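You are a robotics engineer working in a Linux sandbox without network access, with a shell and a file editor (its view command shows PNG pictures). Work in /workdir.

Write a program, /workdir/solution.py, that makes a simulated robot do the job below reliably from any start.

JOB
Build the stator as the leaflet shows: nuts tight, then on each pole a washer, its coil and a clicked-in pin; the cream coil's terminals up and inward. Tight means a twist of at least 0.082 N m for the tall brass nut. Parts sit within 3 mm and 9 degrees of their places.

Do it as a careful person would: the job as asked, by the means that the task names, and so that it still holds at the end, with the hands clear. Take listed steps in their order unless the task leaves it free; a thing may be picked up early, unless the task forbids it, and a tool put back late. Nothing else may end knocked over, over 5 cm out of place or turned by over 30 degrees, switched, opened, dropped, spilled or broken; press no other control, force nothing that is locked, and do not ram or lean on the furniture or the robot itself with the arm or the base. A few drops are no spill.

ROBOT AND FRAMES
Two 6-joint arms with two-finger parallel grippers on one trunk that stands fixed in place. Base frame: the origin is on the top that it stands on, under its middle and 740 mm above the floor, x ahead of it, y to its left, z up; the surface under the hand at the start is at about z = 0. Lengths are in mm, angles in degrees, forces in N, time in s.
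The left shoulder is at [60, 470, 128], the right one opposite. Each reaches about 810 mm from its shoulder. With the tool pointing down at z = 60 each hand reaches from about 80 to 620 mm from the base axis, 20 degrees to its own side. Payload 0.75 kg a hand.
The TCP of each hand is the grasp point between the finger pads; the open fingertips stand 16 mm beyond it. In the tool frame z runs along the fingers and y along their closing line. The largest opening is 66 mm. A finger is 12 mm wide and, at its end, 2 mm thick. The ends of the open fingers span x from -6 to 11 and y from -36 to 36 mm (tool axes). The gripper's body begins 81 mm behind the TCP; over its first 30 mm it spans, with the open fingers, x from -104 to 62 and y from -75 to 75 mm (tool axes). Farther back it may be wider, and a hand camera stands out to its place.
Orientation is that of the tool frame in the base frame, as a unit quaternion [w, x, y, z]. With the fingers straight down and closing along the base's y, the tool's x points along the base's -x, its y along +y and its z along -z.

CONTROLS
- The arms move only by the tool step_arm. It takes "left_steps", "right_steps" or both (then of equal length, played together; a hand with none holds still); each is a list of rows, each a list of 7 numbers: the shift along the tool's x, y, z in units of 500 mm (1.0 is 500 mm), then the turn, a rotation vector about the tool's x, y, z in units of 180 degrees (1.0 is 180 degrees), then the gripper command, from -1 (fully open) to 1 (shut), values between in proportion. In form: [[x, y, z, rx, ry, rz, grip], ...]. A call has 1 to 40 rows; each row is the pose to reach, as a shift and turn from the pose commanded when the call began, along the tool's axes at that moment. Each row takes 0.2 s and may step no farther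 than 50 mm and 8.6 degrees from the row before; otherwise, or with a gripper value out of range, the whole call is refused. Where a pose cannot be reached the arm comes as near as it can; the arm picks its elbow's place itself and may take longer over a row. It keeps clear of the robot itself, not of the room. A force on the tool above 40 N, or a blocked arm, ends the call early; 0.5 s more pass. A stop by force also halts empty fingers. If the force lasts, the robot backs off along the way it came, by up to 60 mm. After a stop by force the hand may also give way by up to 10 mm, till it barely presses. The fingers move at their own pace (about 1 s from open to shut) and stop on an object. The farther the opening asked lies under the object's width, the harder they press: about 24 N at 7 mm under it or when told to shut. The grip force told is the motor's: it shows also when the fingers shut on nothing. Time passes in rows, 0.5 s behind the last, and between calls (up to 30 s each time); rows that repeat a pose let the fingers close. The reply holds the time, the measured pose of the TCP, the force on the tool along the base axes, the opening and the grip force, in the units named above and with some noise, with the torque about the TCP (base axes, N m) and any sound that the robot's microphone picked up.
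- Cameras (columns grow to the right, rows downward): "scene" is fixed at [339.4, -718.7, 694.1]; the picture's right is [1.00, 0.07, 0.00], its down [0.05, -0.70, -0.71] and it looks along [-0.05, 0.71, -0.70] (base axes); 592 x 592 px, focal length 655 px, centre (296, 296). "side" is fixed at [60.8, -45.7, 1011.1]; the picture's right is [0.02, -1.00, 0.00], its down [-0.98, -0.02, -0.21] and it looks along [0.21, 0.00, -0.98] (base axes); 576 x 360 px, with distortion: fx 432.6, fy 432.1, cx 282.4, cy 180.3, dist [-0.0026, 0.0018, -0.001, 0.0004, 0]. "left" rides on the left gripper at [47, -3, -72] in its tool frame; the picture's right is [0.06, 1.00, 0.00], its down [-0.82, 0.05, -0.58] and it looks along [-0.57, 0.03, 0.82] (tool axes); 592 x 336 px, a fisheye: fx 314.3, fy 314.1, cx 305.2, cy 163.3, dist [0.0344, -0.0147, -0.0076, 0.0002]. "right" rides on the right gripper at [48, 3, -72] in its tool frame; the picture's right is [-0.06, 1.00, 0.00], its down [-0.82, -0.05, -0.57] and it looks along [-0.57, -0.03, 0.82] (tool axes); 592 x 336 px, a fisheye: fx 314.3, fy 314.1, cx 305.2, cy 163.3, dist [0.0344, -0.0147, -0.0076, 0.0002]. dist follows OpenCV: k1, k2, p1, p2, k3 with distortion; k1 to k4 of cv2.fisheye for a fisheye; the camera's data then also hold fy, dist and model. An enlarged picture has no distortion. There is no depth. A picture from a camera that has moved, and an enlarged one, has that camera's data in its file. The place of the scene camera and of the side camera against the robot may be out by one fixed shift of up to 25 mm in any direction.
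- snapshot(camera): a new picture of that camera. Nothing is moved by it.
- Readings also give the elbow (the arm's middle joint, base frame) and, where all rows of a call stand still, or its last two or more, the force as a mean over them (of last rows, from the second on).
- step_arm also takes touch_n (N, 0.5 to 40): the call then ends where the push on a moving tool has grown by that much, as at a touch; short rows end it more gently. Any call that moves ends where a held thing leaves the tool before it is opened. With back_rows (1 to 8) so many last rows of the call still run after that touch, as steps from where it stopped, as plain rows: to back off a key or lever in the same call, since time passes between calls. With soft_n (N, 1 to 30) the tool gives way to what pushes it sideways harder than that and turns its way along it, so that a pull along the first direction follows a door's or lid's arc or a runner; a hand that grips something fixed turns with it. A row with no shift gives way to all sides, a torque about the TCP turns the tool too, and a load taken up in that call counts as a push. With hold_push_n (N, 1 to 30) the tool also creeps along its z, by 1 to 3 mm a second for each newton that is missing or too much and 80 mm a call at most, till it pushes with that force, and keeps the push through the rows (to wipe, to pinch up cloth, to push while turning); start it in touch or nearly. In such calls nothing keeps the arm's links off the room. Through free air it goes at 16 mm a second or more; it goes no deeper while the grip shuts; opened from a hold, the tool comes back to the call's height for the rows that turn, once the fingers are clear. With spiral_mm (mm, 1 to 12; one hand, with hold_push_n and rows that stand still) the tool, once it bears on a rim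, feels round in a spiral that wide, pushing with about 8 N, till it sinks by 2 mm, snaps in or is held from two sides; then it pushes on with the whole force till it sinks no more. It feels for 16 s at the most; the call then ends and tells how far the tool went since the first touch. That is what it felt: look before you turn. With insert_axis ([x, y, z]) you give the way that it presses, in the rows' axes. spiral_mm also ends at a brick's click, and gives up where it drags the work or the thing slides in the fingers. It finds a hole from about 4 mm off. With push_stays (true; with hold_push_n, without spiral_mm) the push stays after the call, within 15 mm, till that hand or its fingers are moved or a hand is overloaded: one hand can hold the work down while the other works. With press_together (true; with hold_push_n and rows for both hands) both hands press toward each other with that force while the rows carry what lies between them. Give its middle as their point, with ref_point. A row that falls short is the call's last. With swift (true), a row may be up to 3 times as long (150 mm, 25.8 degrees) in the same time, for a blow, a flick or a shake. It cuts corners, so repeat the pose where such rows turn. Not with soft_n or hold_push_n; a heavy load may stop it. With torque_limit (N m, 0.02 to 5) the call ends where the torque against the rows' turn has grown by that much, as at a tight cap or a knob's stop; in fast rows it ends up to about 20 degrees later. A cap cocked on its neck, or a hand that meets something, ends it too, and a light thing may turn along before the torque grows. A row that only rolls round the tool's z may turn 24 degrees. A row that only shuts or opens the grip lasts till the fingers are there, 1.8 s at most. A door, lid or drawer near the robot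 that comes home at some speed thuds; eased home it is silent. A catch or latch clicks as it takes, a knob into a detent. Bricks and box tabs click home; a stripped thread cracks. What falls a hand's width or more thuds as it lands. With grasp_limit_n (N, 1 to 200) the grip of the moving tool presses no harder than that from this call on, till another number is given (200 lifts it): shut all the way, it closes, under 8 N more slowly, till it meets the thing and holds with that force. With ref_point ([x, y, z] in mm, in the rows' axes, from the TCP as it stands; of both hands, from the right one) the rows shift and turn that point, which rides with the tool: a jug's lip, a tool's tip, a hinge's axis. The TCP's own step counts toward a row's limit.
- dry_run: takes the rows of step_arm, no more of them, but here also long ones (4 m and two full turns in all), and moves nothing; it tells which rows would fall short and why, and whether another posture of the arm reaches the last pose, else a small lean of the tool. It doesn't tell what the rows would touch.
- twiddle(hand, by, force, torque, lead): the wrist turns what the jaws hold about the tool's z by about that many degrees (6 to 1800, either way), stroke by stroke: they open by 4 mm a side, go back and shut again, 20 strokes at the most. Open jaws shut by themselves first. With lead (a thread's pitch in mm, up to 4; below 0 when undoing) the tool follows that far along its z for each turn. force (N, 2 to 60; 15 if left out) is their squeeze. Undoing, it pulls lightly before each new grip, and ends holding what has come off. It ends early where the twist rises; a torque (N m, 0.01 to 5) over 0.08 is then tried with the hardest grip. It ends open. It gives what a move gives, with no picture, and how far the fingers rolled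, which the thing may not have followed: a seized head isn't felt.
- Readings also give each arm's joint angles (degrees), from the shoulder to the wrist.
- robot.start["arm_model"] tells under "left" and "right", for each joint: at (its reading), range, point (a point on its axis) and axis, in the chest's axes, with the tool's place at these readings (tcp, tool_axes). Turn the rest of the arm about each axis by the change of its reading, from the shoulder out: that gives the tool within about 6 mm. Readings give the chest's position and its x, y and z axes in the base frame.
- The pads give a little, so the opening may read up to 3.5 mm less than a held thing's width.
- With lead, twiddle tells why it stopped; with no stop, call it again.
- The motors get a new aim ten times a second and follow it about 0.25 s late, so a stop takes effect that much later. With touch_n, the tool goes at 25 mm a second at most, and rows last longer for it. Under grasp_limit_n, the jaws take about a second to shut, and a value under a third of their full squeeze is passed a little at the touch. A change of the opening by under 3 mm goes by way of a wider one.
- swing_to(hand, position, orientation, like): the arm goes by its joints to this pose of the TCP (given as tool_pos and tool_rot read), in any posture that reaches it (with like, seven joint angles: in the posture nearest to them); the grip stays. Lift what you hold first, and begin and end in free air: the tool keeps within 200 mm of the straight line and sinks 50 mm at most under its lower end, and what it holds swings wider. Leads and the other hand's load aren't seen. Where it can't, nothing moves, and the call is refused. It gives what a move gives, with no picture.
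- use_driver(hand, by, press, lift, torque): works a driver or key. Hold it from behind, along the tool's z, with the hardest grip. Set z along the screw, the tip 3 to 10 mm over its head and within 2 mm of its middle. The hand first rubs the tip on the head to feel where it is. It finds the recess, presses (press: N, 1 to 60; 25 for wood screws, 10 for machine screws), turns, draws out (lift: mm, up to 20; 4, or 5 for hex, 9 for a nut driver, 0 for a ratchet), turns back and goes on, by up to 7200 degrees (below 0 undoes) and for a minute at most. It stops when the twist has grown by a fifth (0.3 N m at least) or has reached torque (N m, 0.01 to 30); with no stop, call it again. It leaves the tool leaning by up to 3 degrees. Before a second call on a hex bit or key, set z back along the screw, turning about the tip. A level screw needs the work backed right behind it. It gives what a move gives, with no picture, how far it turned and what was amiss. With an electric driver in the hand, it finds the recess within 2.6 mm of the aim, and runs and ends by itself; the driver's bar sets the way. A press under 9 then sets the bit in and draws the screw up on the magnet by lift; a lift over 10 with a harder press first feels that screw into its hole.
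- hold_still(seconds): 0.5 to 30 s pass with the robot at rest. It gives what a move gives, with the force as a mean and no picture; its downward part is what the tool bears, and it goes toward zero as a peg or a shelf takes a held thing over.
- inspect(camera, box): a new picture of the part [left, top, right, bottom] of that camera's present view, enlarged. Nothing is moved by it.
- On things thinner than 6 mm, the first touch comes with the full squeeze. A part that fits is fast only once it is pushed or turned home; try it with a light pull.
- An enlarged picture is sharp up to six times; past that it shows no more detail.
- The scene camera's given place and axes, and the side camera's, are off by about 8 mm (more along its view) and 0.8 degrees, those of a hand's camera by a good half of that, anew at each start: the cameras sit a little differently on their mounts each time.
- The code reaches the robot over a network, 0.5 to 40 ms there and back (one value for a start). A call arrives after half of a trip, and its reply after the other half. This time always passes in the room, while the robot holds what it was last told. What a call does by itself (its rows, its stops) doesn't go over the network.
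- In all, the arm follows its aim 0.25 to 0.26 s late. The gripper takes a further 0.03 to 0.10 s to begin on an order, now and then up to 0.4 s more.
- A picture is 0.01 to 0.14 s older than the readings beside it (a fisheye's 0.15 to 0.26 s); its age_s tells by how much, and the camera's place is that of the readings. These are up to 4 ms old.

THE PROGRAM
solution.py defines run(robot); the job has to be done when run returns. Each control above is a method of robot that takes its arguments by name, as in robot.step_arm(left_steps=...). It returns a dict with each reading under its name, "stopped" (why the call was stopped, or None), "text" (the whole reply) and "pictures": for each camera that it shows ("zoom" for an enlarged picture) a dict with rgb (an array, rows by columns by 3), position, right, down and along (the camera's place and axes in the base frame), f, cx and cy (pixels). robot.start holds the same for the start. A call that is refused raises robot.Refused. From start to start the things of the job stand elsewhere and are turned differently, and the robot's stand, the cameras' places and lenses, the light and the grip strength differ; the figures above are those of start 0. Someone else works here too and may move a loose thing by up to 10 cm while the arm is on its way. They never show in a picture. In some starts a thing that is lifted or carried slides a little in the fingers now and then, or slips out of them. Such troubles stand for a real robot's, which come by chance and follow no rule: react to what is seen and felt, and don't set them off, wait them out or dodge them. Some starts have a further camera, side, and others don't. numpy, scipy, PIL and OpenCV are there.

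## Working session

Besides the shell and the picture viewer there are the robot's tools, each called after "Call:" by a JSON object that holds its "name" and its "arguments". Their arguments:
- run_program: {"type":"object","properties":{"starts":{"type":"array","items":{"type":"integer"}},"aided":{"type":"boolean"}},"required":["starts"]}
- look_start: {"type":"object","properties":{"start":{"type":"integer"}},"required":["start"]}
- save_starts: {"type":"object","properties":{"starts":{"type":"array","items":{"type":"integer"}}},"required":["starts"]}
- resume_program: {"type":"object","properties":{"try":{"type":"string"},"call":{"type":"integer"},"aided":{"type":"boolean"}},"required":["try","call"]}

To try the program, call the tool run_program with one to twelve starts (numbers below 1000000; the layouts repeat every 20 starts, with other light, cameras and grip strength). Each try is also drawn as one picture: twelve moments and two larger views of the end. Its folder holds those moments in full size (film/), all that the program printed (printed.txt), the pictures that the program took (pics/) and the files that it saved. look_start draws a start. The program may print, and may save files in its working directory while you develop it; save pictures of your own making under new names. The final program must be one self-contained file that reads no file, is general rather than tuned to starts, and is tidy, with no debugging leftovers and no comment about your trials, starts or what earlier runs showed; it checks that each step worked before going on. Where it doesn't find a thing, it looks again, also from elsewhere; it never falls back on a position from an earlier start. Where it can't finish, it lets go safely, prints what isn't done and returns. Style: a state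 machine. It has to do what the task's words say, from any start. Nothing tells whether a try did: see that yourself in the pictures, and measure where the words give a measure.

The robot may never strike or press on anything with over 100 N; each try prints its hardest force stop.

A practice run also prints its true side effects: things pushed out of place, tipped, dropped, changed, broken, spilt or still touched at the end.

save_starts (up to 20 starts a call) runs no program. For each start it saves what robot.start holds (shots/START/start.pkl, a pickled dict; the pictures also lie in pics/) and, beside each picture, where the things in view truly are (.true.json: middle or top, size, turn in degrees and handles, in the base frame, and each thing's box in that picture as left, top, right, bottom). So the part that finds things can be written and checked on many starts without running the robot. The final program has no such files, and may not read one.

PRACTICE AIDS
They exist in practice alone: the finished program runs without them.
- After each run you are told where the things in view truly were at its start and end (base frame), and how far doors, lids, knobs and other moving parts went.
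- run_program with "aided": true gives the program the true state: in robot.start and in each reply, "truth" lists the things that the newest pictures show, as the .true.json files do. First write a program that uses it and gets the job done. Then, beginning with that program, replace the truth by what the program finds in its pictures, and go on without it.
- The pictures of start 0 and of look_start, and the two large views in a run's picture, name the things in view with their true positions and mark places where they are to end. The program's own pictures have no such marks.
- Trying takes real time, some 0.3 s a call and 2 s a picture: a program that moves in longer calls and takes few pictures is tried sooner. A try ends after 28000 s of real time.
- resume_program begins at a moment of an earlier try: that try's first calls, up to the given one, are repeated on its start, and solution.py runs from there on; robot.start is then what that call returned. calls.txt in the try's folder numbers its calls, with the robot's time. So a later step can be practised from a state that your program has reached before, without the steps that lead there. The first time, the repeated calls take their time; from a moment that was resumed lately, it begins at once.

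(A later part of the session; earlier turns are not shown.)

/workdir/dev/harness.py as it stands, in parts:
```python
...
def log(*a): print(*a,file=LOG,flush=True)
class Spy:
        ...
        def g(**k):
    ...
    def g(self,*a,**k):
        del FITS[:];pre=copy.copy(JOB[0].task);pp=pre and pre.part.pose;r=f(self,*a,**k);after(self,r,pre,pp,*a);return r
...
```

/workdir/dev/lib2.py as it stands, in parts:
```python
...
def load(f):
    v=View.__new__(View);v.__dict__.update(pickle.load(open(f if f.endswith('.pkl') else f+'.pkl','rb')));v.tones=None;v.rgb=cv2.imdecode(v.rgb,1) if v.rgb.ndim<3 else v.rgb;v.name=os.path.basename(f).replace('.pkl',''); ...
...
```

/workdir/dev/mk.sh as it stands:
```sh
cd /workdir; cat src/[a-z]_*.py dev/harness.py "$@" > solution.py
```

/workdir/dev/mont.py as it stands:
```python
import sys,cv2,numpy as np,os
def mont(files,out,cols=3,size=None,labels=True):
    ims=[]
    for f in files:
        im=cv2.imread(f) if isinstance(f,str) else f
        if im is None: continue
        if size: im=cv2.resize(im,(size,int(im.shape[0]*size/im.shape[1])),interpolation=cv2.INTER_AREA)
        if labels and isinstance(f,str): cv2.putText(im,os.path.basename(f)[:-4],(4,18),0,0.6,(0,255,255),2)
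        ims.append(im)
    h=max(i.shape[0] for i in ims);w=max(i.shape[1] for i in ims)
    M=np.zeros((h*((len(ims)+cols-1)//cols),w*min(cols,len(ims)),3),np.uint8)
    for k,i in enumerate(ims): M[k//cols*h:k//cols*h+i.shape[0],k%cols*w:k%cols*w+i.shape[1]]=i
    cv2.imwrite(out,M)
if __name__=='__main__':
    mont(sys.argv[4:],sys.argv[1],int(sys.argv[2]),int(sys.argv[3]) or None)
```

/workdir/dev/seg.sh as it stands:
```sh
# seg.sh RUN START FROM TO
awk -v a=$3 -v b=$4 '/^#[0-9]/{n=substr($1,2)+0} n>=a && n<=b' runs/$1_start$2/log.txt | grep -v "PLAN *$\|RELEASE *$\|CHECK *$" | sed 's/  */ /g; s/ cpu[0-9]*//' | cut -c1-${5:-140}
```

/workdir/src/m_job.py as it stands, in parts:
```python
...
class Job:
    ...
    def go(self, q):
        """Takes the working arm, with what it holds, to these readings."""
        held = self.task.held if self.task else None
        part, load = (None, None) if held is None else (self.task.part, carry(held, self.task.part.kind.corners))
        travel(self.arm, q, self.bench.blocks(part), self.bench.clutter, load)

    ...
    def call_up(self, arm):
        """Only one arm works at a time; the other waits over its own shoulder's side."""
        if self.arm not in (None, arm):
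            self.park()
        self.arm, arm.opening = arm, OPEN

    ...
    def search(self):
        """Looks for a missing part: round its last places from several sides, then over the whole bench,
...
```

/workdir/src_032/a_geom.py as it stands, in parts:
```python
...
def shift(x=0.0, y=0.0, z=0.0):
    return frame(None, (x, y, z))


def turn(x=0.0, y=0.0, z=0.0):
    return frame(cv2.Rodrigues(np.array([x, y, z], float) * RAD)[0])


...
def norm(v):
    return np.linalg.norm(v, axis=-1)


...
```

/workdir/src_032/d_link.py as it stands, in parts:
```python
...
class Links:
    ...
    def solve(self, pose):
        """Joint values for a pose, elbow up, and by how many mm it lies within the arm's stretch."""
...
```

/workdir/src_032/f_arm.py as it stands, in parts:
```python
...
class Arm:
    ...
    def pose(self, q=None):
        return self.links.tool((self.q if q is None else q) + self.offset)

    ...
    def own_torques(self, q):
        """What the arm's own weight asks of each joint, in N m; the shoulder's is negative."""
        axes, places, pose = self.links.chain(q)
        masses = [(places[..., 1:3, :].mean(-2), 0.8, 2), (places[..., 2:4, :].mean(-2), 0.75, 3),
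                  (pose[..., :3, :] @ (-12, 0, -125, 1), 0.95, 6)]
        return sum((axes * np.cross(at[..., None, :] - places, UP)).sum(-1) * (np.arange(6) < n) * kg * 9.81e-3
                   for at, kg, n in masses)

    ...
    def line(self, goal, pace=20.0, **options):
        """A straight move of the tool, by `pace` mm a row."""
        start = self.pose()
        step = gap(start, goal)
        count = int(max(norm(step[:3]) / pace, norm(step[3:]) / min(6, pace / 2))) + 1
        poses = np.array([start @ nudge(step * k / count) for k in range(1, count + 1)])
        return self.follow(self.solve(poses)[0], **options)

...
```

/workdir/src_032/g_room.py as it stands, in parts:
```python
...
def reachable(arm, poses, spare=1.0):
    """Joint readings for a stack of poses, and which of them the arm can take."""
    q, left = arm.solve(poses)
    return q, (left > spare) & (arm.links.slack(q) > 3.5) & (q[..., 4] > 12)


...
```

```bash
cd /workdir; python3 dev/sum.py 039; sh dev/seg.sh 039 39 965 1040 190
```

```text
30  cor#52Lm nut#98R+R+R nut#257R+L+L was#426R+R was#468R+L was#513R+R was#553R+L was#596R+L cre#635R+L cop#668R cop#697L gre#726L gre#752R pin#779L+R pin#812R pin#842Ls pin#858L pin#893Ls+L! pin#930Rs+R pic#961R?b END #998 t1727 rss280  cpu192
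32  cor#60L nut#89R+R+R nut#238R+L!!+L was#419R+R was#462R+R was#504R+R was#544R+L was#582R+L cre#625L+L cop#655L cop#686R gre#712L gre#745R pin#771R pin#796R pin#827Rf pin#860Lf pin#887Lf pic#918R! END #958 t1571 rss305  cpu137
34  cor#58Ls+R nut#107R+R+R nut#238Lfmmf+R+R was#407R+R was#444R+R was#481R+R was#518R+R was#561R+R cre#602R cop#625R cop#656R gre#688R gre#715Ls+R?o pin#772R pin#795R pin#822R pin#849L pin#879Ls+Lf pic#931R?e[S#936]+R END #969 t1652 rss300  cpu187
35  cor#52Lm nut#86R+L+L nut#251R+R+R was#419R+R was#457R+R was#495R+R was#533R+L was#575R+L cre#626R cop#653L cop#684R gre#713L gre#748R pin#785L pin#813R pin#842R pin#869Ls+L+L pin#914Ls+L pic#944R! END #983 t1648 rss277  cpu180
36  cor#59Ls+R nut#106R+R+R+R+R nut#319R+R+R was#467R+R was#510R+R+R was#560R+R was#599R+R+R was#650R+R cre#686L cop#714R cop#744L gre#773R gre#802R pin#829R pin#859R pin#883R pin#910L pin#953Rf+R pic#998Rf END #1030 t1689 rss293  cpu149
37 [S#53] cor#55Ls+R nut#108R+R+R+R+R nut#328Lf+R+R+R+R+R+R was#604R+R was#646R+R was#683R+R was#722R+R!+L was#782R+R+R+R+R cre#886L+L cop#919L cop#946R! gre#988R gre#1026Ls+R pin#1076R pin#1103R pin#1133Rf pin#1159L pin#1193Ls+Rfm?b?b pic#1240R!f END #1284 t2064 rss278  cpu203
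38 [S#55] cor#57L nut#86L+L+L nut#237L+R+R was#394R+L+R was#448R+R was#488R+R was#540Rm+L was#591R+L cre#647L cop#679L cop#716L gre#755L gre#780R pin#811Lf pin#843R pin#878R pin#906Rf pin#942Lf pic#974R END #1013 t1654 rss290  cpu144
39 [S#52] cor#56Ls+R nut#104R+R+R nut#256R+R+R was#413R+R was#454R+R was#498R+R was#533R+R was#578R+R cre#621R cop#647R cop#676L gre#707Rmmm gre#760Ls+R pin#820R pin#849R pin#884Rf pin#920Rs pin#924R! pin#966Rs+R pic#1006R[T]+R END #1054 t1740 rss282  cpu177
40  cor#55Ls+R! nut#111R+R+R nut#253Rf+R+R was#414R+R was#457R+R was#498R+R was#539R+R was#585R+R+R+R cre#661R cop#687L cop#718R gre#746R gre#786Ls+R pin#845R! pin#887R pin#913Rf pin#937Lf pin#973Rs+R pic#1007Rs+R!f END #1064 t1799 rss293  cpu184
42  cor#56L nut#87R+R+R nut#248R+R+R was#369R+R was#411R+R was#449R+R was#486R+R was#529R+L cre#575R cop#609L cop#635R gre#665L!mmm gre#738R pin#766Rf pin#794R pin#820R pin#847L pin#850Ls+L pin#903Rs+Rf pic#938Rf END #971 t1677 rss307  cpu198
45  cor#59L nut#87Rf+L+L nut#249L+L+L+L was#398L+L was#439R+L was#484L+L was#525L+L was#564L+L+L cre#602L cop#630L cop#654L gre#679L gre#709L pin#734R pin#773Rf pin#809R+L pin#860Rs pin#863R?bf?b+L pin#911Rs+L pic#953Lfmf END #999 t1669 rss291  cpu191
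48 [S#57] cor#59Ls+R nut#106Rf+R+R+R nut#280Rf+R+R was#426R+R was#464R+R was#502R+R was#539R+R was#576R+R cre#614R cop#646R cop#675R gre#704R?e[S#706]+R gre#735Rm pin#773R pin#802R pin#831R pin#859R pin#887R+R pic#928R END #956 t1526 rss289  cpu134
#966 t1593 FETCH pin right (410,-189) seat108 lean45 try2 miss0 stage(150,72)
 examine v968 q0.97 n211/2 [ -3.93 0.07 -1.04 -90.33 155.13 -0.02] z 11.8
#968 t1608 FETCH pin right (411,-193) seat108 lean0 try3 miss0
 examine v970 q0.93 n264/1 [ 0.58 0.03 0.13 -0.3 -0.26 0.47] z 11.9
 settle True 2 [ 1.05 0.73 0.78 -0.29 0.19 -0.04]
 settle True 2 [ 0.1 -0.04 0.14 0.31 -0.45 0. ]
 settle True 0 [ 0.32 0.29 0.01 0.3 -0.41 0.02]
#981 t1629 CARRY pin right (411,-192) seat108 lean0 try3 miss0
 load v983 q0.86 n142/2 [ 0.17 0.28 -1.03 -0.17 -0.25 0.06] w 10.5
#983 t1632 ENTER 
 load v985 q0.89 n140/2 [-0.16 -0.04 0.29 -0.01 0.3 0.04] w 10.5
 base q0.83 n135/1 [-0.12 2.09 -0.01 0.03 0.09 0.66]
 settle True 11 [ 0.11 -0.26 0.62 -0.84 0.34 0.18]
 slide_on 8.1 -> 5.8 [-0.47 -0.09 5.85 -0.19 -0.28 -0.32] F [5.1 6.8 5. ]
#998 t1653 PUSH 
 slide_on 5.8 -> 3.6 [-0.43 -0.27 3.6 -0.37 -0.3 -0.06] F [-1.4 -1.9 3.6]
 #1001 ['heard: snap']
 base q0.80 n153/1 [ 0.31 1.85 -0.42 -0.13 0.02 0.7 ]
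 onseat v1006 q0.98 n264/1 True [ 0.9 0.52 0.1 0.05 0.9 -0.39 -0.35 -0.33] done
#1006 t1663 FETCH pickup right (163,-201) seat0 lean0 try1 miss0
 examine v1009 q0.92 n377/1 [-1.82 -0.43 -0.59 -0.22 0.22 0.2 ] z -0.7
 #1011 stopped in row 7 (right hand): the force on the tool passed its limit at 40 N (the readings are from after the stop); the commanded pose is now the measured one ['stopped in row 7 (ri
 TROUBLE Stuck('the right arm was stopped: stopped in row 7 (right hand): the force on the tool passed its limit at 40 N (the readings are from after the stop); the commanded pose is now the
#1011 t1676 RECOVER pickup right (165,-201) seat0 lean0 try1 miss0
#1013 t1680 FETCH pickup right (165,-201) seat0 lean0 try2 miss0
 examine v1017 q0.75 n378/1 [ 1.9 9.52 -0.06 0.26 -0.1 0.2 ] z -0.8
 settle True 5 [ 0.12 0.14 -0.02 1.57 0.11 -0.04]
 settle True 0 [ 0.19 0.24 -0.65 1.76 0.16 -0.04]
#1028 t1704 CARRY pickup right (169,-192) seat0 lean0 try2 miss0
 load v1030 q0.82 n266/2 [-0.37 0.09 0.45 -1.51 0.34 0.09] w 16.8
#1030 t1707 ENTER 
 load v1032 q0.85 n273/2 [ 0.11 0.25 -2.19 1.39 -0.21 -0.19] w 16.8
 base q0.80 n25/4 (0.80/25) (0.82/40) (0.78/41) [0. 0. 0. 0. 0. 0.]
 settle True 9 [ 0.19 0.35 1.53 -0.56 0.44 -0.08]
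 slide_on 3.3 -> 3.3 [-0.39 -0.09 3.29 0.33 -0.37 0.06] F [0.5 0.3 1.2]
```

```bash
cd /workdir; awk '$1>=1006 && $1<=1022' runs/039_start39/trace.txt | cut -c1-170; python3 dev/mont.py /tmp/m.png 2 500 runs/039_start39/v1009.jpg runs/039_start39/v1017.jpg; cat src/d_link.py
```

```text
1007 1669.1 step_arm r 26 [ 218.9 -117.8  101.5] F [1.9 4.4 0. ] M 0.0 w 65.7 g 0.1 J6 -24.4  
1008 1672.4 step_arm r 14 [ 163.3 -208.1   64.6] F [0.7 0.  0. ] M 0.03 w 65.7 g 0.1 J6 -96.3  
1010 1674.2 step_arm r 2 [ 163.2 -208.    64.5] F [0.4 1.4 0.2] M 0.04 w 27.7 g 0.1 J6 -96.3  
1011 1676.0 step_arm r 8 [ 165.2 -203.    40.4] F [ 0.  -1.1  5.3] M -0.04 w 29.4 g 0.0 J6 -96.2  ['stopped in row 7 (right hand): the force on the tool passed its limit 
1012 1677.9 step_arm r 2 [ 165.1 -202.7   40.5] F [-0.2  2.   1.1] M -0.02 w 28.1 g 0.0 J6 -96.5  
1013 1680.0 step_arm r 8 [ 165.  -204.1   73.9] F [ 1.   1.2 -0.8] M 0.03 w 28.1 g 0.2 J6 -96.5  
1014 1680.8 swing_to r 0 [ 165.  -204.1   73.9] F [0.6 2.3 0.7] M 0.0 w 28.1 g 0.1 J6 -96.5  
1015 1686.0 step_arm r 23 [ 169.2 -208.1   59.8] F [-1.2 -2.1 -0.2] M 0.05 w 65.9 g 0.1 J6 67.0  
1016 1687.7 step_arm r 6 [ 170.  -208.6   59.3] F [0.2 1.7 0.6] M 0.0 w 65.9 g 0.0 J6 82.6  
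1018 1689.4 step_arm r 2 [ 169.9 -208.7   59.2] F [1.4 0.2 0.1] M -0.01 w 27.9 g 0.0 J6 82.6  
1019 1690.9 step_arm r 5 [ 172.9 -199.9   50. ] F [0.3 0.7 0.1] M -0.02 w 27.9 g 0.1 J6 82.4  
1020 1692.7 step_arm r 6 [ 172.3 -202.2   23.9] F [ 0.3  2.4 -1.3] M -0.02 w 27.9 g 0.1 J6 82.5  
1021 1694.0 step_arm r 4 [ 172.9 -197.3   31.7] F [ 0.4  2.1 -0.5] M -0.02 w 27.9 g 0.0 J6 82.1  
1022 1695.3 step_arm r 4 [ 173.1 -198.9   27. ] F [0.6 1.1 1.3] M -0.01 w 27.9 g 0.1 J6 82.5  
# ---------------------------------------------------------------------------------------------
# An arm's links. Joint values are 6-vectors in degrees; all functions also take stacks of them.
# ---------------------------------------------------------------------------------------------

JOINTS = [0, 1, 3, 4, 5, 6]


def hinge(axis, angles):
    c, s = np.cos(angles * RAD), np.sin(angles * RAD)
    i, j = (axis + 1) % 3, (axis + 2) % 3
    out = np.zeros(np.shape(angles) + (3, 3))
    out[..., axis, axis] = 1
    out[..., i, i], out[..., i, j], out[..., j, i], out[..., j, j] = c, -s, s, c
    return out


class Links:
    """Waist, shoulder, elbow and a wrist whose three axes meet; the left arm mirrors the right."""

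    def __init__(self, start, side):
        model = start["arm_model"][side]
        points = np.array(model["point"])[JOINTS]
        upper = points[2] - points[1]
        self.sign = np.sign(model["axis"][0][2])
        self.limits = np.array(model["range"])[JOINTS]
        self.shoulder = points[1] + start["chest position"]
        self.upper, self.fore, self.hand = norm(upper), norm(points[4] - points[2]), norm(model["tcp"] - points[4])
        self.crook = wrap(np.arctan2(upper @ np.cross(model["axis"][1], UP), upper[2]) / RAD - model["at"][1])

    def chain(self, q):
        """The joints' axes and places, and the tool's pose."""
        q = np.moveaxis(np.asarray(q, float), -1, 0)
        waist = hinge(2, self.sign * q[0])
        fore = waist @ hinge(1, q[1] + q[2])
        bent = fore @ hinge(2, self.sign * q[3]) @ hinge(1, q[4])
        elbow = self.shoulder + self.upper * (waist @ hinge(1, q[1] + self.crook))[..., 2]
        wrist = elbow + self.fore * fore[..., 2]
        pose = np.zeros(q.shape[1:] + (4, 4))
        pose[..., :3, :3] = bent @ hinge(2, self.sign * q[5])
        pose[..., :3, 3] = wrist + self.hand * bent[..., 2]
        pose[..., 3, 3] = 1
        axes = [self.sign * waist[..., 2], waist[..., 1], waist[..., 1],
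                self.sign * fore[..., 2], bent[..., 1], self.sign * bent[..., 2]]
        places = [self.shoulder + 0 * elbow] * 2 + [elbow] + [wrist] * 3
        return np.stack(axes, -2), np.stack(places, -2), pose

    def tool(self, q):
        return self.chain(q)[2]

    def jacobian(self, q):
        """The tool's shift and turn, along the base's axes, for a degree of each joint."""
        axes, places, pose = self.chain(q)
        return np.vstack([np.cross(axes, pose[:3, 3] - places).T * RAD, axes.T])

    def solve(self, pose):
        """Joint values for a pose, elbow up, and by how many mm it lies within the arm's stretch."""
        reach = pose[..., :3, 3] - self.hand * pose[..., :3, 2] - self.shoulder
        waist, span = np.arctan2(reach[..., 1], reach[..., 0]) / RAD, norm(reach)
        bend = np.arccos(np.clip((span ** 2 - self.upper ** 2 - self.fore ** 2) / (2 * self.upper * self.fore), -1, 1))
        lift = np.arctan2(norm(reach[..., :2]), reach[..., 2])
        lift = (lift - np.arctan2(self.fore * np.sin(bend), self.upper + self.fore * np.cos(bend))) / RAD
        rest = hinge(1, -lift - bend / RAD) @ hinge(2, -waist) @ pose[..., :3, :3]
        q = [self.sign * waist, lift - self.crook, bend / RAD + self.crook,
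             self.sign * np.arctan2(rest[..., 1, 2], rest[..., 0, 2]) / RAD,
             np.arccos(np.clip(rest[..., 2, 2], -1, 1)) / RAD,
             self.sign * np.arctan2(rest[..., 2, 1], -rest[..., 2, 0]) / RAD]
        return np.stack(q, -1), self.upper + self.fore - span

    def slack(self, q):
        """Degrees from the nearest joint limit."""
        return np.minimum(q - self.limits[:, 0], self.limits[:, 1] - q).min(-1)

    def read(self, reply, side):
        """The joint readings, sharpened by the tool's pose, which is told more finely."""
        q = np.array(reply[side + "_joint angles"])[JOINTS]
        rot = Rotation.from_quat(np.roll(reply[side + "_tool_rot"], -1))
        pose = self.tool(q)
        miss = np.r_[reply[side + "_tool_pos"] - pose[:3, 3],
                     (rot * Rotation.from_matrix(pose[:3, :3].T)).as_rotvec() / RAD]
        weight = np.repeat([10.0, 20.0], 3)
        slope = self.jacobian(q) * weight[:, None]
        return q + np.linalg.solve(slope.T @ slope + np.eye(6) / 0.03 ** 2, slope.T @ (miss * weight))
```

View /tmp/m.png

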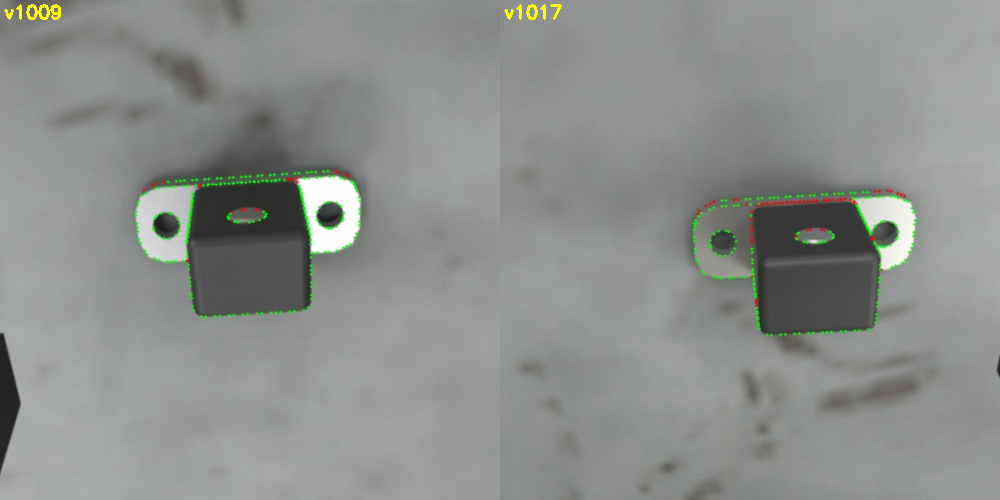

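```bash
cd /workdir; cat > dev/opt.py <<'EOF'

def run(robot):
    job=Job(robot);out=[]
    for arm in job.arms:
        job.call_up(arm);s=arm.links.shoulder;sg=-np.sign(s[1])
        for r,lean in ((230,0),(270,0),(310,0),(370,0),(440,0),(520,0),(600,0),(640,30),(400,-30),(300,30)):
            P=shift(s[0],s[1])@turn(z=sg*58)@shift(r,0,125)@turn(y=180-lean)
            q,ok=reachable(arm,P)
            if not ok: continue
            job.go(q)
            for dz in (34,0,20,0,34,10,0):
                G=shift(z=dz)@P;q0=arm.q;arm.line(G,8);g=arm.solve(G)[0];way=np.sign(g-q0)
                out.append((arm.side,r,lean,dz,q0,g,arm.q,arm.own_torques(arm.q),arm.pose()[:3,3]-G[:3,3]))
    pickle.dump(out,open('fr.pkl','wb'))
EOF
sh dev/mk.sh dev/opt.py
```

```text
(no output)
```

Call:
{"name": "run_program", "arguments": {"starts": [39,29]}}

```text
start 39: the program ran to its end; ended at 284 s after 147 calls; force stops 0; side effects: none; picture: runs/040_start39/film.png
truly, at the start (base frame, mm): five-pole core middle [369.0, 208.0, 6.0], turned -46.0 degrees; red pole washer middle [279.0, -220.0, 19.0], turned -81.0 degrees; cream source coil middle [217.0, -65.0, 18.0], turned -81.0 degrees; red pole washer middle [284.0, -251.0, 19.0], turned -81.0 degrees; copper lighting coil middle [166.0, -13.0, 15.0], turned -35.0 degrees; red pole washer middle [289.0, -283.0, 19.0], turned -81.0 degrees; green charging coil middle [129.0, 237.0, 15.0], turned 105.0 degrees; red pole washer middle [294.0, -314.0, 19.0], turned -81.0 degrees; green charging coil middle [276.0, 62.0, 15.0], turned 56.0 degrees; red pole washer middle [299.0, -346.0, 19.0], turned -81.0 degrees; copper lighting coil middle [89.0, 24.0, 15.0], turned 10.0 degrees; black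 pickup middle [162.0, -201.0, 14.0], turned -102.0 degrees; tall brass nut middle [263.0, -24.0, 6.0], turned 82.0 degrees; tall brass nut middle [501.0, -24.0, 6.0], turned 41.0 degrees; yellow locking pin middle [470.0, -34.0, 11.0], turned 18.0 degrees; yellow locking pin middle [167.0, -131.0, 11.0], turned 74.0 degrees
truly, at the end (base frame, mm): five-pole core middle [369.0, 208.0, 6.0], turned -46.0 degrees; red pole washer middle [279.0, -220.0, 19.0], turned -81.0 degrees; cream source coil middle [217.0, -65.0, 18.0], turned -81.0 degrees; red pole washer middle [284.0, -251.0, 19.0], turned -81.0 degrees; copper lighting coil middle [166.0, -13.0, 15.0], turned -35.0 degrees; red pole washer middle [289.0, -283.0, 19.0], turned -81.0 degrees; green charging coil middle [129.0, 237.0, 15.0], turned 105.0 degrees; red pole washer middle [294.0, -314.0, 19.0], turned -81.0 degrees; green charging coil middle [276.0, 62.0, 15.0], turned 56.0 degrees; red pole washer middle [299.0, -346.0, 19.0], turned -81.0 degrees; copper lighting coil middle [89.0, 24.0, 15.0], turned 10.0 degrees; black pickup middle [162.0, -201.0, 14.0], turned -102.0 degrees; tall brass nut middle [263.0, -24.0, 6.0], turned 82.0 degrees; tall brass nut middle [501.0, -24.0, 6.0], turned 41.0 degrees; yellow locking pin middle [470.0, -34.0, 11.0], turned 18.0 degrees; yellow locking pin middle [167.0, -131.0, 11.0], turned 74.0 degrees

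start 29: the program ran to its end; ended at 288 s after 147 calls; force stops 0; side effects: none; picture: runs/040_start29/film.png
truly, at the start (base frame, mm): five-pole core middle [442.0, 247.0, 6.0], turned 2.0 degrees; red pole washer middle [147.0, -7.0, 19.0], turned -81.0 degrees; cream source coil middle [204.0, 84.0, 18.0], turned 3.0 degrees; red pole washer middle [152.0, -39.0, 19.0], turned -81.0 degrees; copper lighting coil middle [124.0, 69.0, 15.0], turned -42.0 degrees; red pole washer middle [157.0, -71.0, 19.0], turned -81.0 degrees; green charging coil middle [337.0, 206.0, 15.0], turned -112.0 degrees; red pole washer middle [162.0, -102.0, 19.0], turned -81.0 degrees; green charging coil middle [459.0, 132.0, 15.0], turned -167.0 degrees; red pole washer middle [167.0, -134.0, 19.0], turned -81.0 degrees; copper lighting coil middle [481.0, 6.0, 15.0], turned 104.0 degrees; black pickup middle [465.0, 55.0, 14.0], turned -127.0 degrees; tall brass nut middle [216.0, 40.0, 6.0], turned 51.0 degrees; tall brass nut middle [535.0, -211.0, 6.0], turned -29.0 degrees; yellow locking pin middle [429.0, -232.0, 11.0], turned 168.0 degrees; yellow locking pin middle [272.0, -103.0, 11.0], turned -29.0 degrees
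truly, at the end (base frame, mm): five-pole core middle [442.0, 247.0, 6.0], turned 2.0 degrees; red pole washer middle [147.0, -7.0, 19.0], turned -81.0 degrees; cream source coil middle [204.0, 84.0, 18.0], turned 3.0 degrees; red pole washer middle [152.0, -39.0, 19.0], turned -81.0 degrees; copper lighting coil middle [124.0, 69.0, 15.0], turned -42.0 degrees; red pole washer middle [157.0, -71.0, 19.0], turned -81.0 degrees; green charging coil middle [337.0, 206.0, 15.0], turned -112.0 degrees; red pole washer middle [162.0, -102.0, 19.0], turned -81.0 degrees; green charging coil middle [459.0, 132.0, 15.0], turned -167.0 degrees; red pole washer middle [167.0, -134.0, 19.0], turned -81.0 degrees; copper lighting coil middle [481.0, 6.0, 15.0], turned 104.0 degrees; black pickup middle [465.0, 55.0, 14.0], turned -127.0 degrees; tall brass nut middle [216.0, 40.0, 6.0], turned 51.0 degrees; tall brass nut middle [535.0, -211.0, 6.0], turned -29.0 degrees; yellow locking pin middle [429.0, -232.0, 11.0], turned 168.0 degrees; yellow locking pin middle [272.0, -103.0, 11.0], turned -29.0 degrees
```

```bash
cd /workdir; cat > /tmp/a.py <<'EOF'
import pickle,numpy as np,glob,itertools
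np.set_printoptions(precision=2,suppress=True,linewidth=200)
for f in sorted(glob.glob('runs/040_*/fr.pkl')):
    R=pickle.load(open(f,'rb'))
    for k,G in itertools.groupby(R,lambda r:r[:3]):
        G=list(G)[1:];o=[]
        for j in (1,2,4):
            for w in (-1,1):
                e=[r[6][j]-r[5][j] for r in G if (r[5][j]-r[4][j])*w>.3];o.append(np.mean(e) if e else np.nan)
        print(f[14:16],k,'q',G[0][6][[1,2,4]].round(),'tau',G[0][7][[1,2]].round(1),'err(-,+) J2 J3 J5',np.array(o),'mm',np.mean([np.linalg.norm(r[8]) for r in G]).round(1))
EOF
python3 /tmp/a.py
```

```text
29 ('right', 230, 0) q [-20. 131.  69.] tau [-2.7 -3.8] err(-,+) J2 J3 J5 [-0.21  0.28 -0.04  0.16 -0.11 -0.03] mm 1.8
29 ('right', 270, 0) q [-13. 124.  69.] tau [-3.6 -3.7] err(-,+) J2 J3 J5 [-0.03  0.42 -0.23  0.07 -0.14  0.08] mm 2.2
29 ('right', 310, 0) q [ -5. 117.  69.] tau [-4.4 -3.7] err(-,+) J2 J3 J5 [ 0.07  0.35 -0.24 -0.08  0.03 -0.1 ] mm 1.8
29 ('right', 370, 0) q [  5. 104.  71.] tau [-5.6 -3.8] err(-,+) J2 J3 J5 [ 0.07  0.2  -0.19 -0.09  0.17  0.07] mm 1.0
29 ('right', 440, 0) q [18. 86. 77.] tau [-7.  -3.9] err(-,+) J2 J3 J5 [ 0.24  0.03 -0.26 -0.09  0.12  0.1 ] mm 0.7
29 ('right', 520, 0) q [35. 58. 87.] tau [-8.5 -4. ] err(-,+) J2 J3 J5 [  nan -0.33 -0.7   0.12 -0.06  0.37] mm 2.7
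29 ('right', 640, 30) q [41. 53. 56.] tau [-9.3 -4.3] err(-,+) J2 J3 J5 [  nan   nan -0.54 -0.1   0.07  0.27] mm 1.2
29 ('right', 400, -30) q [ 31.  70. 109.] tau [-7.8 -3.6] err(-,+) J2 J3 J5 [ 0.22  0.06 -0.4  -0.05  0.05  0.23] mm 0.8
29 ('right', 300, 30) q [-24. 140.  35.] tau [-2.5 -4. ] err(-,+) J2 J3 J5 [-0.22  0.37 -0.    0.18 -0.18 -0.13] mm 2.5
29 ('left', 230, 0) q [-21. 132.  69.] tau [-2.7 -3.7] err(-,+) J2 J3 J5 [-0.14  0.27 -0.21  0.17 -0.05  0.14] mm 2.0
29 ('left', 270, 0) q [-13. 124.  69.] tau [-3.6 -3.7] err(-,+) J2 J3 J5 [-0.22  0.26 -0.14  0.07 -0.01  0.14] mm 1.9
29 ('left', 310, 0) q [ -5. 117.  69.] tau [-4.4 -3.7] err(-,+) J2 J3 J5 [ 0.08  0.27 -0.29  0.12 -0.11  0.23] mm 1.9
29 ('left', 370, 0) q [  5. 104.  71.] tau [-5.6 -3.8] err(-,+) J2 J3 J5 [ 0.11  0.13 -0.18 -0.02  0.14  0.03] mm 1.1
29 ('left', 440, 0) q [18. 86. 76.] tau [-7.  -3.9] err(-,+) J2 J3 J5 [ 0.08 -0.03 -0.26 -0.1   0.09  0.24] mm 1.1
29 ('left', 520, 0) q [35. 58. 87.] tau [-8.5 -4. ] err(-,+) J2 J3 J5 [ nan  nan 0.02 0.05 0.03 0.05] mm 1.4
29 ('left', 640, 30) q [41. 53. 56.] tau [-9.3 -4.3] err(-,+) J2 J3 J5 [  nan   nan -0.11  0.18 -0.09 -0.1 ] mm 1.8
29 ('left', 400, -30) q [ 31.  70. 109.] tau [-7.8 -3.6] err(-,+) J2 J3 J5 [ 0.27 -0.04 -0.54 -0.03  0.14  0.34] mm 1.1
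29 ('left', 300, 30) q [-24. 140.  35.] tau [-2.5 -4. ] err(-,+) J2 J3 J5 [-0.22  0.44 -0.21  0.04 -0.08  0.13] mm 2.5
39 ('right', 230, 0) q [-20. 131.  69.] tau [-2.8 -3.7] err(-,+) J2 J3 J5 [-0.21  0.59  0.   -0.07 -0.09  0.02] mm 1.7
39 ('right', 270, 0) q [-13. 124.  69.] tau [-3.6 -3.7] err(-,+) J2 J3 J5 [-0.18  0.22  0.03  0.18 -0.17 -0.02] mm 1.7
39 ('right', 310, 0) q [ -5. 116.  69.] tau [-4.4 -3.7] err(-,+) J2 J3 J5 [ 0.    0.35 -0.2  -0.12  0.04  0.11] mm 1.5
39 ('right', 370, 0) q [  5. 103.  71.] tau [-5.6 -3.8] err(-,+) J2 J3 J5 [ 0.09  0.13  0.03  0.04 -0.03 -0.1 ] mm 1.1
39 ('right', 440, 0) q [18. 85. 77.] tau [-7.  -3.9] err(-,+) J2 J3 J5 [-0.08  0.03  0.15 -0.02 -0.04 -0.08] mm 0.9
39 ('right', 520, 0) q [35. 58. 87.] tau [-8.5 -4. ] err(-,+) J2 J3 J5 [  nan   nan -0.47 -0.18  0.13  0.22] mm 1.5
39 ('right', 640, 30) q [41. 53. 56.] tau [-9.3 -4.3] err(-,+) J2 J3 J5 [  nan   nan  0.11  0.22 -0.17 -0.2 ] mm 2.4
39 ('right', 400, -30) q [ 31.  70. 109.] tau [-7.8 -3.6] err(-,+) J2 J3 J5 [ 0.05 -0.01  0.02 -0.15  0.13  0.1 ] mm 1.4
39 ('right', 300, 30) q [-24. 140.  35.] tau [-2.5 -4. ] err(-,+) J2 J3 J5 [-0.17  0.42  0.03  0.05 -0.11 -0.17] mm 2.0
39 ('left', 230, 0) q [-21. 131.  70.] tau [-2.7 -3.7] err(-,+) J2 J3 J5 [-0.11  0.42 -0.01  0.01 -0.06 -0.02] mm 1.7
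39 ('left', 270, 0) q [-13. 124.  69.] tau [-3.6 -3.7] err(-,+) J2 J3 J5 [ 0.11  0.5  -0.07 -0.12 -0.08 -0.04] mm 1.6
39 ('left', 310, 0) q [ -5. 117.  69.] tau [-4.4 -3.7] err(-,+) J2 J3 J5 [-0.01  0.21  0.02  0.08 -0.14 -0.07] mm 1.7
39 ('left', 370, 0) q [  5. 104.  71.] tau [-5.6 -3.8] err(-,+) J2 J3 J5 [ 0.19  0.38 -0.23 -0.15 -0.01  0.09] mm 1.5
39 ('left', 440, 0) q [18. 86. 76.] tau [-7.  -3.9] err(-,+) J2 J3 J5 [ 0.02 -0.01  0.14  0.01 -0.02 -0.12] mm 1.3
39 ('left', 520, 0) q [35. 58. 87.] tau [-8.6 -4. ] err(-,+) J2 J3 J5 [ 0.11   nan  0.34  0.46 -0.21 -0.24] mm 3.0
39 ('left', 640, 30) q [41. 53. 56.] tau [-9.3 -4.3] err(-,+) J2 J3 J5 [  nan  0.1  -0.4   0.08 -0.27  0.16] mm 1.7
39 ('left', 400, -30) q [ 31.  70. 109.] tau [-7.8 -3.6] err(-,+) J2 J3 J5 [ 0.46 -0.17 -0.38 -0.2   0.08  0.04] mm 1.5
39 ('left', 300, 30) q [-24. 140.  35.] tau [-2.5 -4. ] err(-,+) J2 J3 J5 [-0.22  0.53  0.24 -0.03 -0.26 -0.27] mm 2.1
```

```bash
cd /workdir; sh dev/seg.sh 039 37 328 604 150 | grep -v "settle True\|base q\|PUSH\|slide_on\|SCREW\|TIGHTEN$"; sh dev/seg.sh 039 37 782 886 150 | grep "FETCH\|onseat\|slide"
```

```text
#328 t534 FETCH nut left (356,99) seat72 lean14 try1 miss0
 examine v331 q0.96 n253/1 [ 0.05 0.51 0.44 -0.69 0.63 -2.4 ] z 6.5
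#337 t554 CARRY nut left (356,99) seat72 lean15 try1 miss0
 load v339 q0.98 n163/2 [ 0.37 0.11 -0.18 0.11 -0.2 -0.36] w 11.2
#339 t559 ENTER 
 load v341 q0.98 n163/2 [-0.03 -0.03 0.07 -0.1 0.01 -0.17] w 11.2
 #344 stopped in row 3 (left hand): it sank and bears again, or is held from two sides; the commanded pose is now the measured one ['the left tool wen
 feel 9.1 -> 4.0 [-0.57 0.14 4.04 -0.67 0.3 0.17] F [ 0.7 -1.9 5. ]
 onseat v349 q0.98 n253/1 True [ 5.03 0.18 -0.23 0.36 5.03 0.02 -0.18 60.54] 
#349 t580 FETCH nut right (359,-35) seat72 lean1 try2 miss0
 onseat v355 q0.98 n252/1 True [ 5.15 0.19 -0.46 0.1 5.15 -0.08 -0.17 0.23] 
 onseat v422 q0.91 n252/1 True [ 0.21 0.3 -0.54 0.18 0.21 0.09 -0.29 -5.01] 
#422 t698 FETCH nut right (360,-34) seat72 lean0 try3 miss0
 onseat v426 q0.97 n253/1 True [ 0.42 0.04 -0.32 0.26 0.42 0.02 -0.03 54.92] 
#436 t720 TIGHTEN 
 tighten 0.037/11.2 0.050/11.2 0.067/11.2 0.070/11.5 0.079/11.5 0.091/11.5 0.107/11.5 0.128/11.5 0.118/11.5 0.112/11.5 0.112/11.8 [0.09] False
 onseat v486 q0.97 n290/1 True [ 0.18 0.36 -0.38 0.21 0.18 0.31 -0.2 35.93] 
#486 t770 FETCH nut right (360,-34) seat72 lean0 try4 miss0
 onseat v489 q0.98 n253/1 True [ 0.2 0.15 -0.54 0.23 0.2 0.07 -0.13 36.24] 
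#497 t789 TIGHTEN 
 tighten 0.084/11.2 0.103/11.5 0.107/11.5 0.110/11.8 [0.09 0.08] False
 onseat v519 q0.98 n291/1 True [ 0.18 0.01 -0.53 0.2 0.18 0.01 -0.01 33.53] 
#519 t812 FETCH nut right (360,-35) seat72 lean0 try5 miss0
 onseat v521 q0.98 n290/1 True [ 0.42 0.25 -0.37 0.08 0.42 0.18 -0.18 33.65] 
#525 t823 TIGHTEN 
 tighten 0.082/11.2 0.124/11.5 0.113/11.5 0.110/11.8 [0.09 0.08 0.09] False
 onseat v547 q0.96 n290/1 True [ 0.22 0.22 -0.4 0.15 0.22 0.16 -0.15 31.43] 
#547 t846 FETCH nut right (360,-34) seat72 lean0 try6 miss0
 onseat v550 q0.99 n253/1 True [ 0.28 0.23 -0.38 0.32 0.28 0.01 0.23 31.28] 
#555 t863 TIGHTEN 
 tighten 0.074/11.2 0.105/11.5 0.118/11.8 [0.09 0.08 0.09 0.08] False
 onseat v573 q0.99 n253/1 True [ 0.29 0.22 -0.38 0.32 0.29 0.01 0.22 29.82] 
#573 t882 FETCH nut right (360,-34) seat72 lean0 try7 miss0
 onseat v576 q0.94 n252/1 True [ 0.18 0.45 -0.5 0.2 0.18 -0.09 -0.44 29.98] 
#582 t899 TIGHTEN 
 tighten 0.088/11.2 0.119/11.5 0.118/11.5 0.121/11.8 [0.09 0.08 0.09 0.08 0.09] True
 onseat v604 q0.94 n290/1 True [-0.05 0.34 -0.47 0.27 -0.05 0.09 -0.33 28.29] done
#604 t922 FETCH washer right (250,-330) seat180 lean2 try1 miss0
 examine v607 q0.90 n138/1 [-0.32 -0.94 0.19 0.03 3.9 -0.6 ] z 18.5
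#782 t1201 FETCH washer right (245,-369) seat36 lean7 try1 miss0
 slide_on 29.9 -> 20.9 [20.93 -0.72 -1.08 -0.15 0.29 -0.09] F [ 0.2 0.4 -0.4]
 slide_on 20.9 -> 10.5 [10.46 -0.51 -1.17 -0.05 0.2 -0.15] F [2.7 4.4 3. ]
 onseat v810 q0.92 n170/1 True [10.55 0.21 10.55 -0.84 -1.15 -0.03 0.2 0.06] 
#810 t1248 FETCH washer right (385,-32) seat36 lean0 try2 miss0
 onseat v812 q0.92 n169/1 True [10.45 0.2 10.45 -0.84 -1.05 -0.08 0.2 0. ] 
 slide_on 10.3 -> 3.9 [ 3.93 -0.55 -1.02 0.13 -1.18 -0.69] F [11.1 14.3 -0.6]
 onseat v829 q0.85 n157/1 True [ 3.91 0.44 3.91 -0.76 -0.96 -0.06 -0.41 -0.15] 
#829 t1273 FETCH washer right (380,-36) seat36 lean0 try3 miss0
 onseat v831 q0.88 n152/1 True [ 3.88 0.41 3.88 -0.76 -0.93 -0.13 -0.38 -0.15] 
 slide_on 3.7 -> 3.7 [ 3.69 -0.08 -0.66 0.07 -1.31 -0.63] F [11.6 15.2 0.7]
 onseat v843 q0.89 n146/1 True [ 3.58 0.49 3.58 -0.33 -0.94 0.09 -0.36 0.32] 
#843 t1293 FETCH washer right (380,-36) seat36 lean0 try4 miss0
 onseat v846 q0.89 n170/1 True [ 3.52 0.4 3.52 -0.31 -0.54 -0.13 -0.16 0.36] 
 slide_on 2.6 -> 1.7 [ 1.74 -0.45 -0.43 0.27 -0.9 -0.61] F [ 7.3 8.7 -3.5]
 onseat v866 q0.87 n170/1 True [ 2.41 0.42 2.41 -0.32 -0.45 -0.05 -0.19 -0.37] 
#866 t1326 FETCH washer right (379,-36) seat36 lean8 try5 miss0
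 onseat v868 q0.86 n172/1 True [ 2.39 0.55 2.39 -0.34 -0.64 0.04 -0.21 -0.51] 
 slide_on 0.8 -> 0.3 [ 0.3 -1.25 -0.99 -0.1 -0.45 -0.73] F [10.3 12.4 2.1]
 onseat v886 q0.90 n165/1 True [ 0.43 0.72 0.43 -1. -0.85 -0.02 -0.32 -0.64] done
#886 t1352 FETCH cream coil left (301,103) seat180 lean18 try1 miss0
```

```bash
cd /workdir; sh dev/seg.sh 039 39 707 760 150 | grep -v "ENTER\|CARRY"; sh dev/seg.sh 039 42 665 738 150 | grep -v "ENTER\|CARRY"
```

```text
#707 t1120 FETCH green coil right (278,62) seat-36 lean7 try1 miss0
 examine v711 q0.85 n344/1 [-0.96 0.02 -0.86 -0.2 0.13 -0.09] z 13.7
 settle True 1 [-0.02 0.08 0.38 -0.31 -0.09 0.02]
 settle True 0 [ 0.18 0.19 0.4 -0.33 -0.03 0.03]
 load v719 q0.78 n264/2 [ 0.43 0.28 -0.16 0. 0.04 -0.32] w 36.3
 load v721 q0.78 n264/2 [ 0.54 0.09 -0.92 0.35 -0.64 0.13] w 36.3
 base q0.78 n281/1 [ 0.04 1.33 1.64 -0.08 -0.39 0.75]
 settle True 3 [ 0.79 -0.56 -0.36 -0.3 -0.37 -0.19]
 slide_on 30.7 -> 30.8 [30.79 0.43 -0.15 0.33 -0.62 -0.7 ] F [ 5.1 -1.1 -1.2]
 load v730 q0.80 n266/2 [ 0.16 -0.02 -0.29 -0.05 -0.19 0.05] w 36.3
 base q0.75 n298/1 [ 0.13 1.06 0.94 -0.09 -0.4 0.7 ]
 settle True 2 [ 0.05 -0.61 -0.04 -0.47 0.33 0.31]
 slide_on 30.3 -> 30.3 [30.32 1.34 1.69 0.34 -0.75 -0.57] F [6.6 1.1 1.1]
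 load v738 q0.80 n265/2 [ 0.06 -0.02 -0.08 -0.12 -0.04 -0.06] w 36.3
 base q0.81 n276/1 [ 0.1 0.89 1.31 -0.11 -0.39 0.74]
 settle True 2 [-1.15 -0.65 -0.14 -1.05 -1.52 0.09]
 slide_on 30.6 -> 29.3 [29.27 -0.06 -2.25 0.16 -0.56 -0.64] F [ 6.8 0.8 -2.8]
 load v746 q0.79 n264/2 [ 0.02 -0. -0.04 -0.07 -0.04 -0.01] w 36.3
 base q0.77 n281/1 [-0.04 1.07 1.17 -0.06 -0.39 0.69]
 settle True 2 [-0.86 -0.63 0.31 -0.95 -1.29 0.13]
 slide_on 27.2 -> 18.0 [17.99 -0.97 -0.74 -0.21 -0.29 -0.04] F [ 0.8 -1.4 -9.4]
#751 t1201 PUSH 
 slide_on 18.0 -> -1.9 [-1.91 0.01 -0.86 -0.14 -0.02 0.11] F [ 2.8 3.5 -1.3]
 base q0.87 n432/1 [-0.63 0.75 0.48 -0.11 -0.32 0.74]
 onseat v760 q0.79 n284/1 True [-0.35 0.5 -0.35 -0.49 -1.24 0.55 0.33 -0.37] done
#760 t1211 FETCH green coil left (130,237) seat36 lean1 try1 miss0 stage(130,-68)
 examine v763 q0.90 n372/1 [-0.66 0.12 0.61 0.58 -0.8 -0.11] z 15.1
 settle True 4 [-0.62 -0. -0.17 0.14 0.12 0.33]
 settle True 0 [-0.44 -0. -0.13 0.08 0.11 0.26]
#665 t1085 FETCH green coil left (232,89) seat36 lean7 try1 miss0
 examine v669 q0.97 n340/1 [ 1.79 -0.25 0.16 0.21 0.3 0.74] z 14.6
 settle True 1 [-0.02 -0.66 0.43 0.21 0.03 0.07]
 settle True 1 [-0.3 -0.3 -0.18 0.06 0.05 -0.05]
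 load v678 q0.92 n265/2 [ 0.62 -0.26 -0.23 -0. 0.12 0.36] w 36.4
 load v680 q0.93 n266/2 [ 0.04 -0.04 -0.12 -0.09 -0.06 0.04] w 36.4
 base q0.79 n328/1 [ 0.66 -1.35 0.1 0.24 -0.36 -0.38]
 settle False 12 [-0.19 1.72 -2.42 0.15 0.91 0.1 ]
 slide_on 31.3 -> 31.0 [31.01 -1.59 0.49 -0.16 -0.6 0.37] F [ 3.8 3.1 -0.7]
 load v698 q0.92 n266/2 [-0.02 0. 0.02 -0.06 0.01 0. ] w 36.4
 base q0.76 n320/1 [ 0.42 -1.46 0.23 0.25 -0.26 -0.42]
 settle True 9 [ 0.14 0.69 -0.46 0.22 0.5 -0.11]
 slide_on 31.8 -> 30.8 [30.81 -0.87 -0.26 -0.02 -0.8 0.22] F [1.2 5.7 0. ]
 load v713 q0.91 n266/2 [-0. -0.02 0.02 -0.05 -0.01 0. ] w 36.4
 base q0.79 n325/1 [ 0.37 -0.77 1.03 0.41 -0.27 -0.41]
 settle True 2 [ 0.66 -0.01 -0.42 0.4 0.98 -0.13]
 slide_on 31.7 -> 32.1 [32.06 -1.31 1.36 -0.31 -0.79 0.41] F [ 2.6 3.8 -0.5]
 load v721 q0.91 n267/2 [-0.02 0.01 0.05 0.03 -0.01 0. ] w 36.4
 base q0.78 n353/1 [ 0.3 -1.45 0.33 0.24 -0.21 -0.34]
 settle True 5 [ 0.17 -0.1 -0.13 0.33 0.37 -0.17]
 slide_on 30.1 -> 17.2 [17.25 -0.26 -0.44 -0.26 -0.06 -0.09] F [ 1.7 -2.5 -0.9]
#729 t1188 PUSH 
 slide_on 17.2 -> -0.4 [-0.45 -0.44 0.74 -0.01 0.07 -0.05] F [-5.5 8.2 -5.6]
 base q0.86 n446/1 [ 0.16 -1.32 -0.04 0.23 -0.28 -0.4 ]
 onseat v738 q0.93 n299/1 True [ 0.51 0.44 0.51 -0.83 -0.88 -0.01 0.44 -0.02] done
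#738 t1199 FETCH green coil right (193,23) seat-36 lean8 try1 miss0
 examine v742 q0.90 n344/1 [-0.81 0.48 -1.99 0.13 -0.08 -0.75] z 13.3
 settle True 2 [ 0.45 0.23 -0.86 -0.34 0.47 0.1 ]
 settle True 1 [-0.09 -0.26 -0.62 -0.22 0.35 0.07]
```

```bash
cd /workdir; cat > /tmp/a.py <<'EOF'
import re,glob,numpy as np
for d in sorted(glob.glob('runs/039_start*')+glob.glob('runs/032_start*')):
    L=[l for l in open(d+'/trace.txt')];fw={'r':[],'l':[]};bk={'r':[],'l':[]};g=[]
    for a,b,c in zip(L,L[1:],L[2:]):
        m=[re.search(r'step_arm (\w) .* M (\S+) w (\S+) g (\S+) J6 (\S+)',x) for x in (a,b,c)]
        if all(m) and 'torque_limit' in a and 'stopped' not in a and abs(float(m[2][5])-float(m[1][5]))>250:
            fw[m[0][1]].append(float(m[0][2]));bk[m[0][1]].append(float(m[2][2]));g.append(float(m[0][4]))
    T=[re.findall(r'\[([\d. ]+)\] True',l)[0] for l in open(d+'/log.txt') if l.startswith('   tighten') and 'True' in l]
    print(d[-2:],*['%s fw %.3f bk %.3f'%(s,np.mean(fw[s]),np.mean(bk[s])) for s in 'rl' if fw[s]],'grip %.1f'%np.mean(g),T)
EOF
python3 /tmp/a.py
```

```text
20 grip nan ['0.12', '0.13']
21 grip nan ['0.09 0.08 0.1 ', '0.09 0.07 0.09 0.09']
22 grip nan ['0.12', '0.13']
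23 grip nan ['0.13', '0.13']
24 grip nan ['0.13', '0.15']
25 grip nan ['0.12', '0.14']
26 grip nan ['0.1  0.11', '0.11']
27 grip nan ['0.12', '0.12']
28 grip nan ['0.1  0.1  0.11', '0.11']
29 grip nan ['0.11', '0.06 0.09 0.09 0.11']
31 grip nan ['0.12', '0.1  0.11']
33 grip nan ['0.13', '0.14']
30 grip nan ['0.12', '0.12']
32 grip nan ['0.13', '0.12']
34 grip nan ['0.13', '0.12']
35 grip nan ['0.12', '0.14']
36 grip nan ['0.1  0.09 0.08', '0.11']
37 grip nan ['0.1  0.08 0.09', '0.09 0.08 0.09 0.08 0.09']
38 grip nan ['0.13', '0.12']
39 grip nan ['0.12', '0.14']
40 grip nan ['0.13', '0.14']
42 grip nan ['0.12', '0.14']
45 grip nan ['0.13', '0.13']
48 grip nan ['0.09 0.13', '0.13']
numpy/_core/fromnumeric.py:3860: RuntimeWarning: Mean of empty slice.
  return _methods._mean(a, axis=axis, dtype=dtype,
numpy/_core/_methods.py:144: RuntimeWarning: invalid value encountered in scalar divide
  ret = ret.dtype.type(ret / rcount)
```

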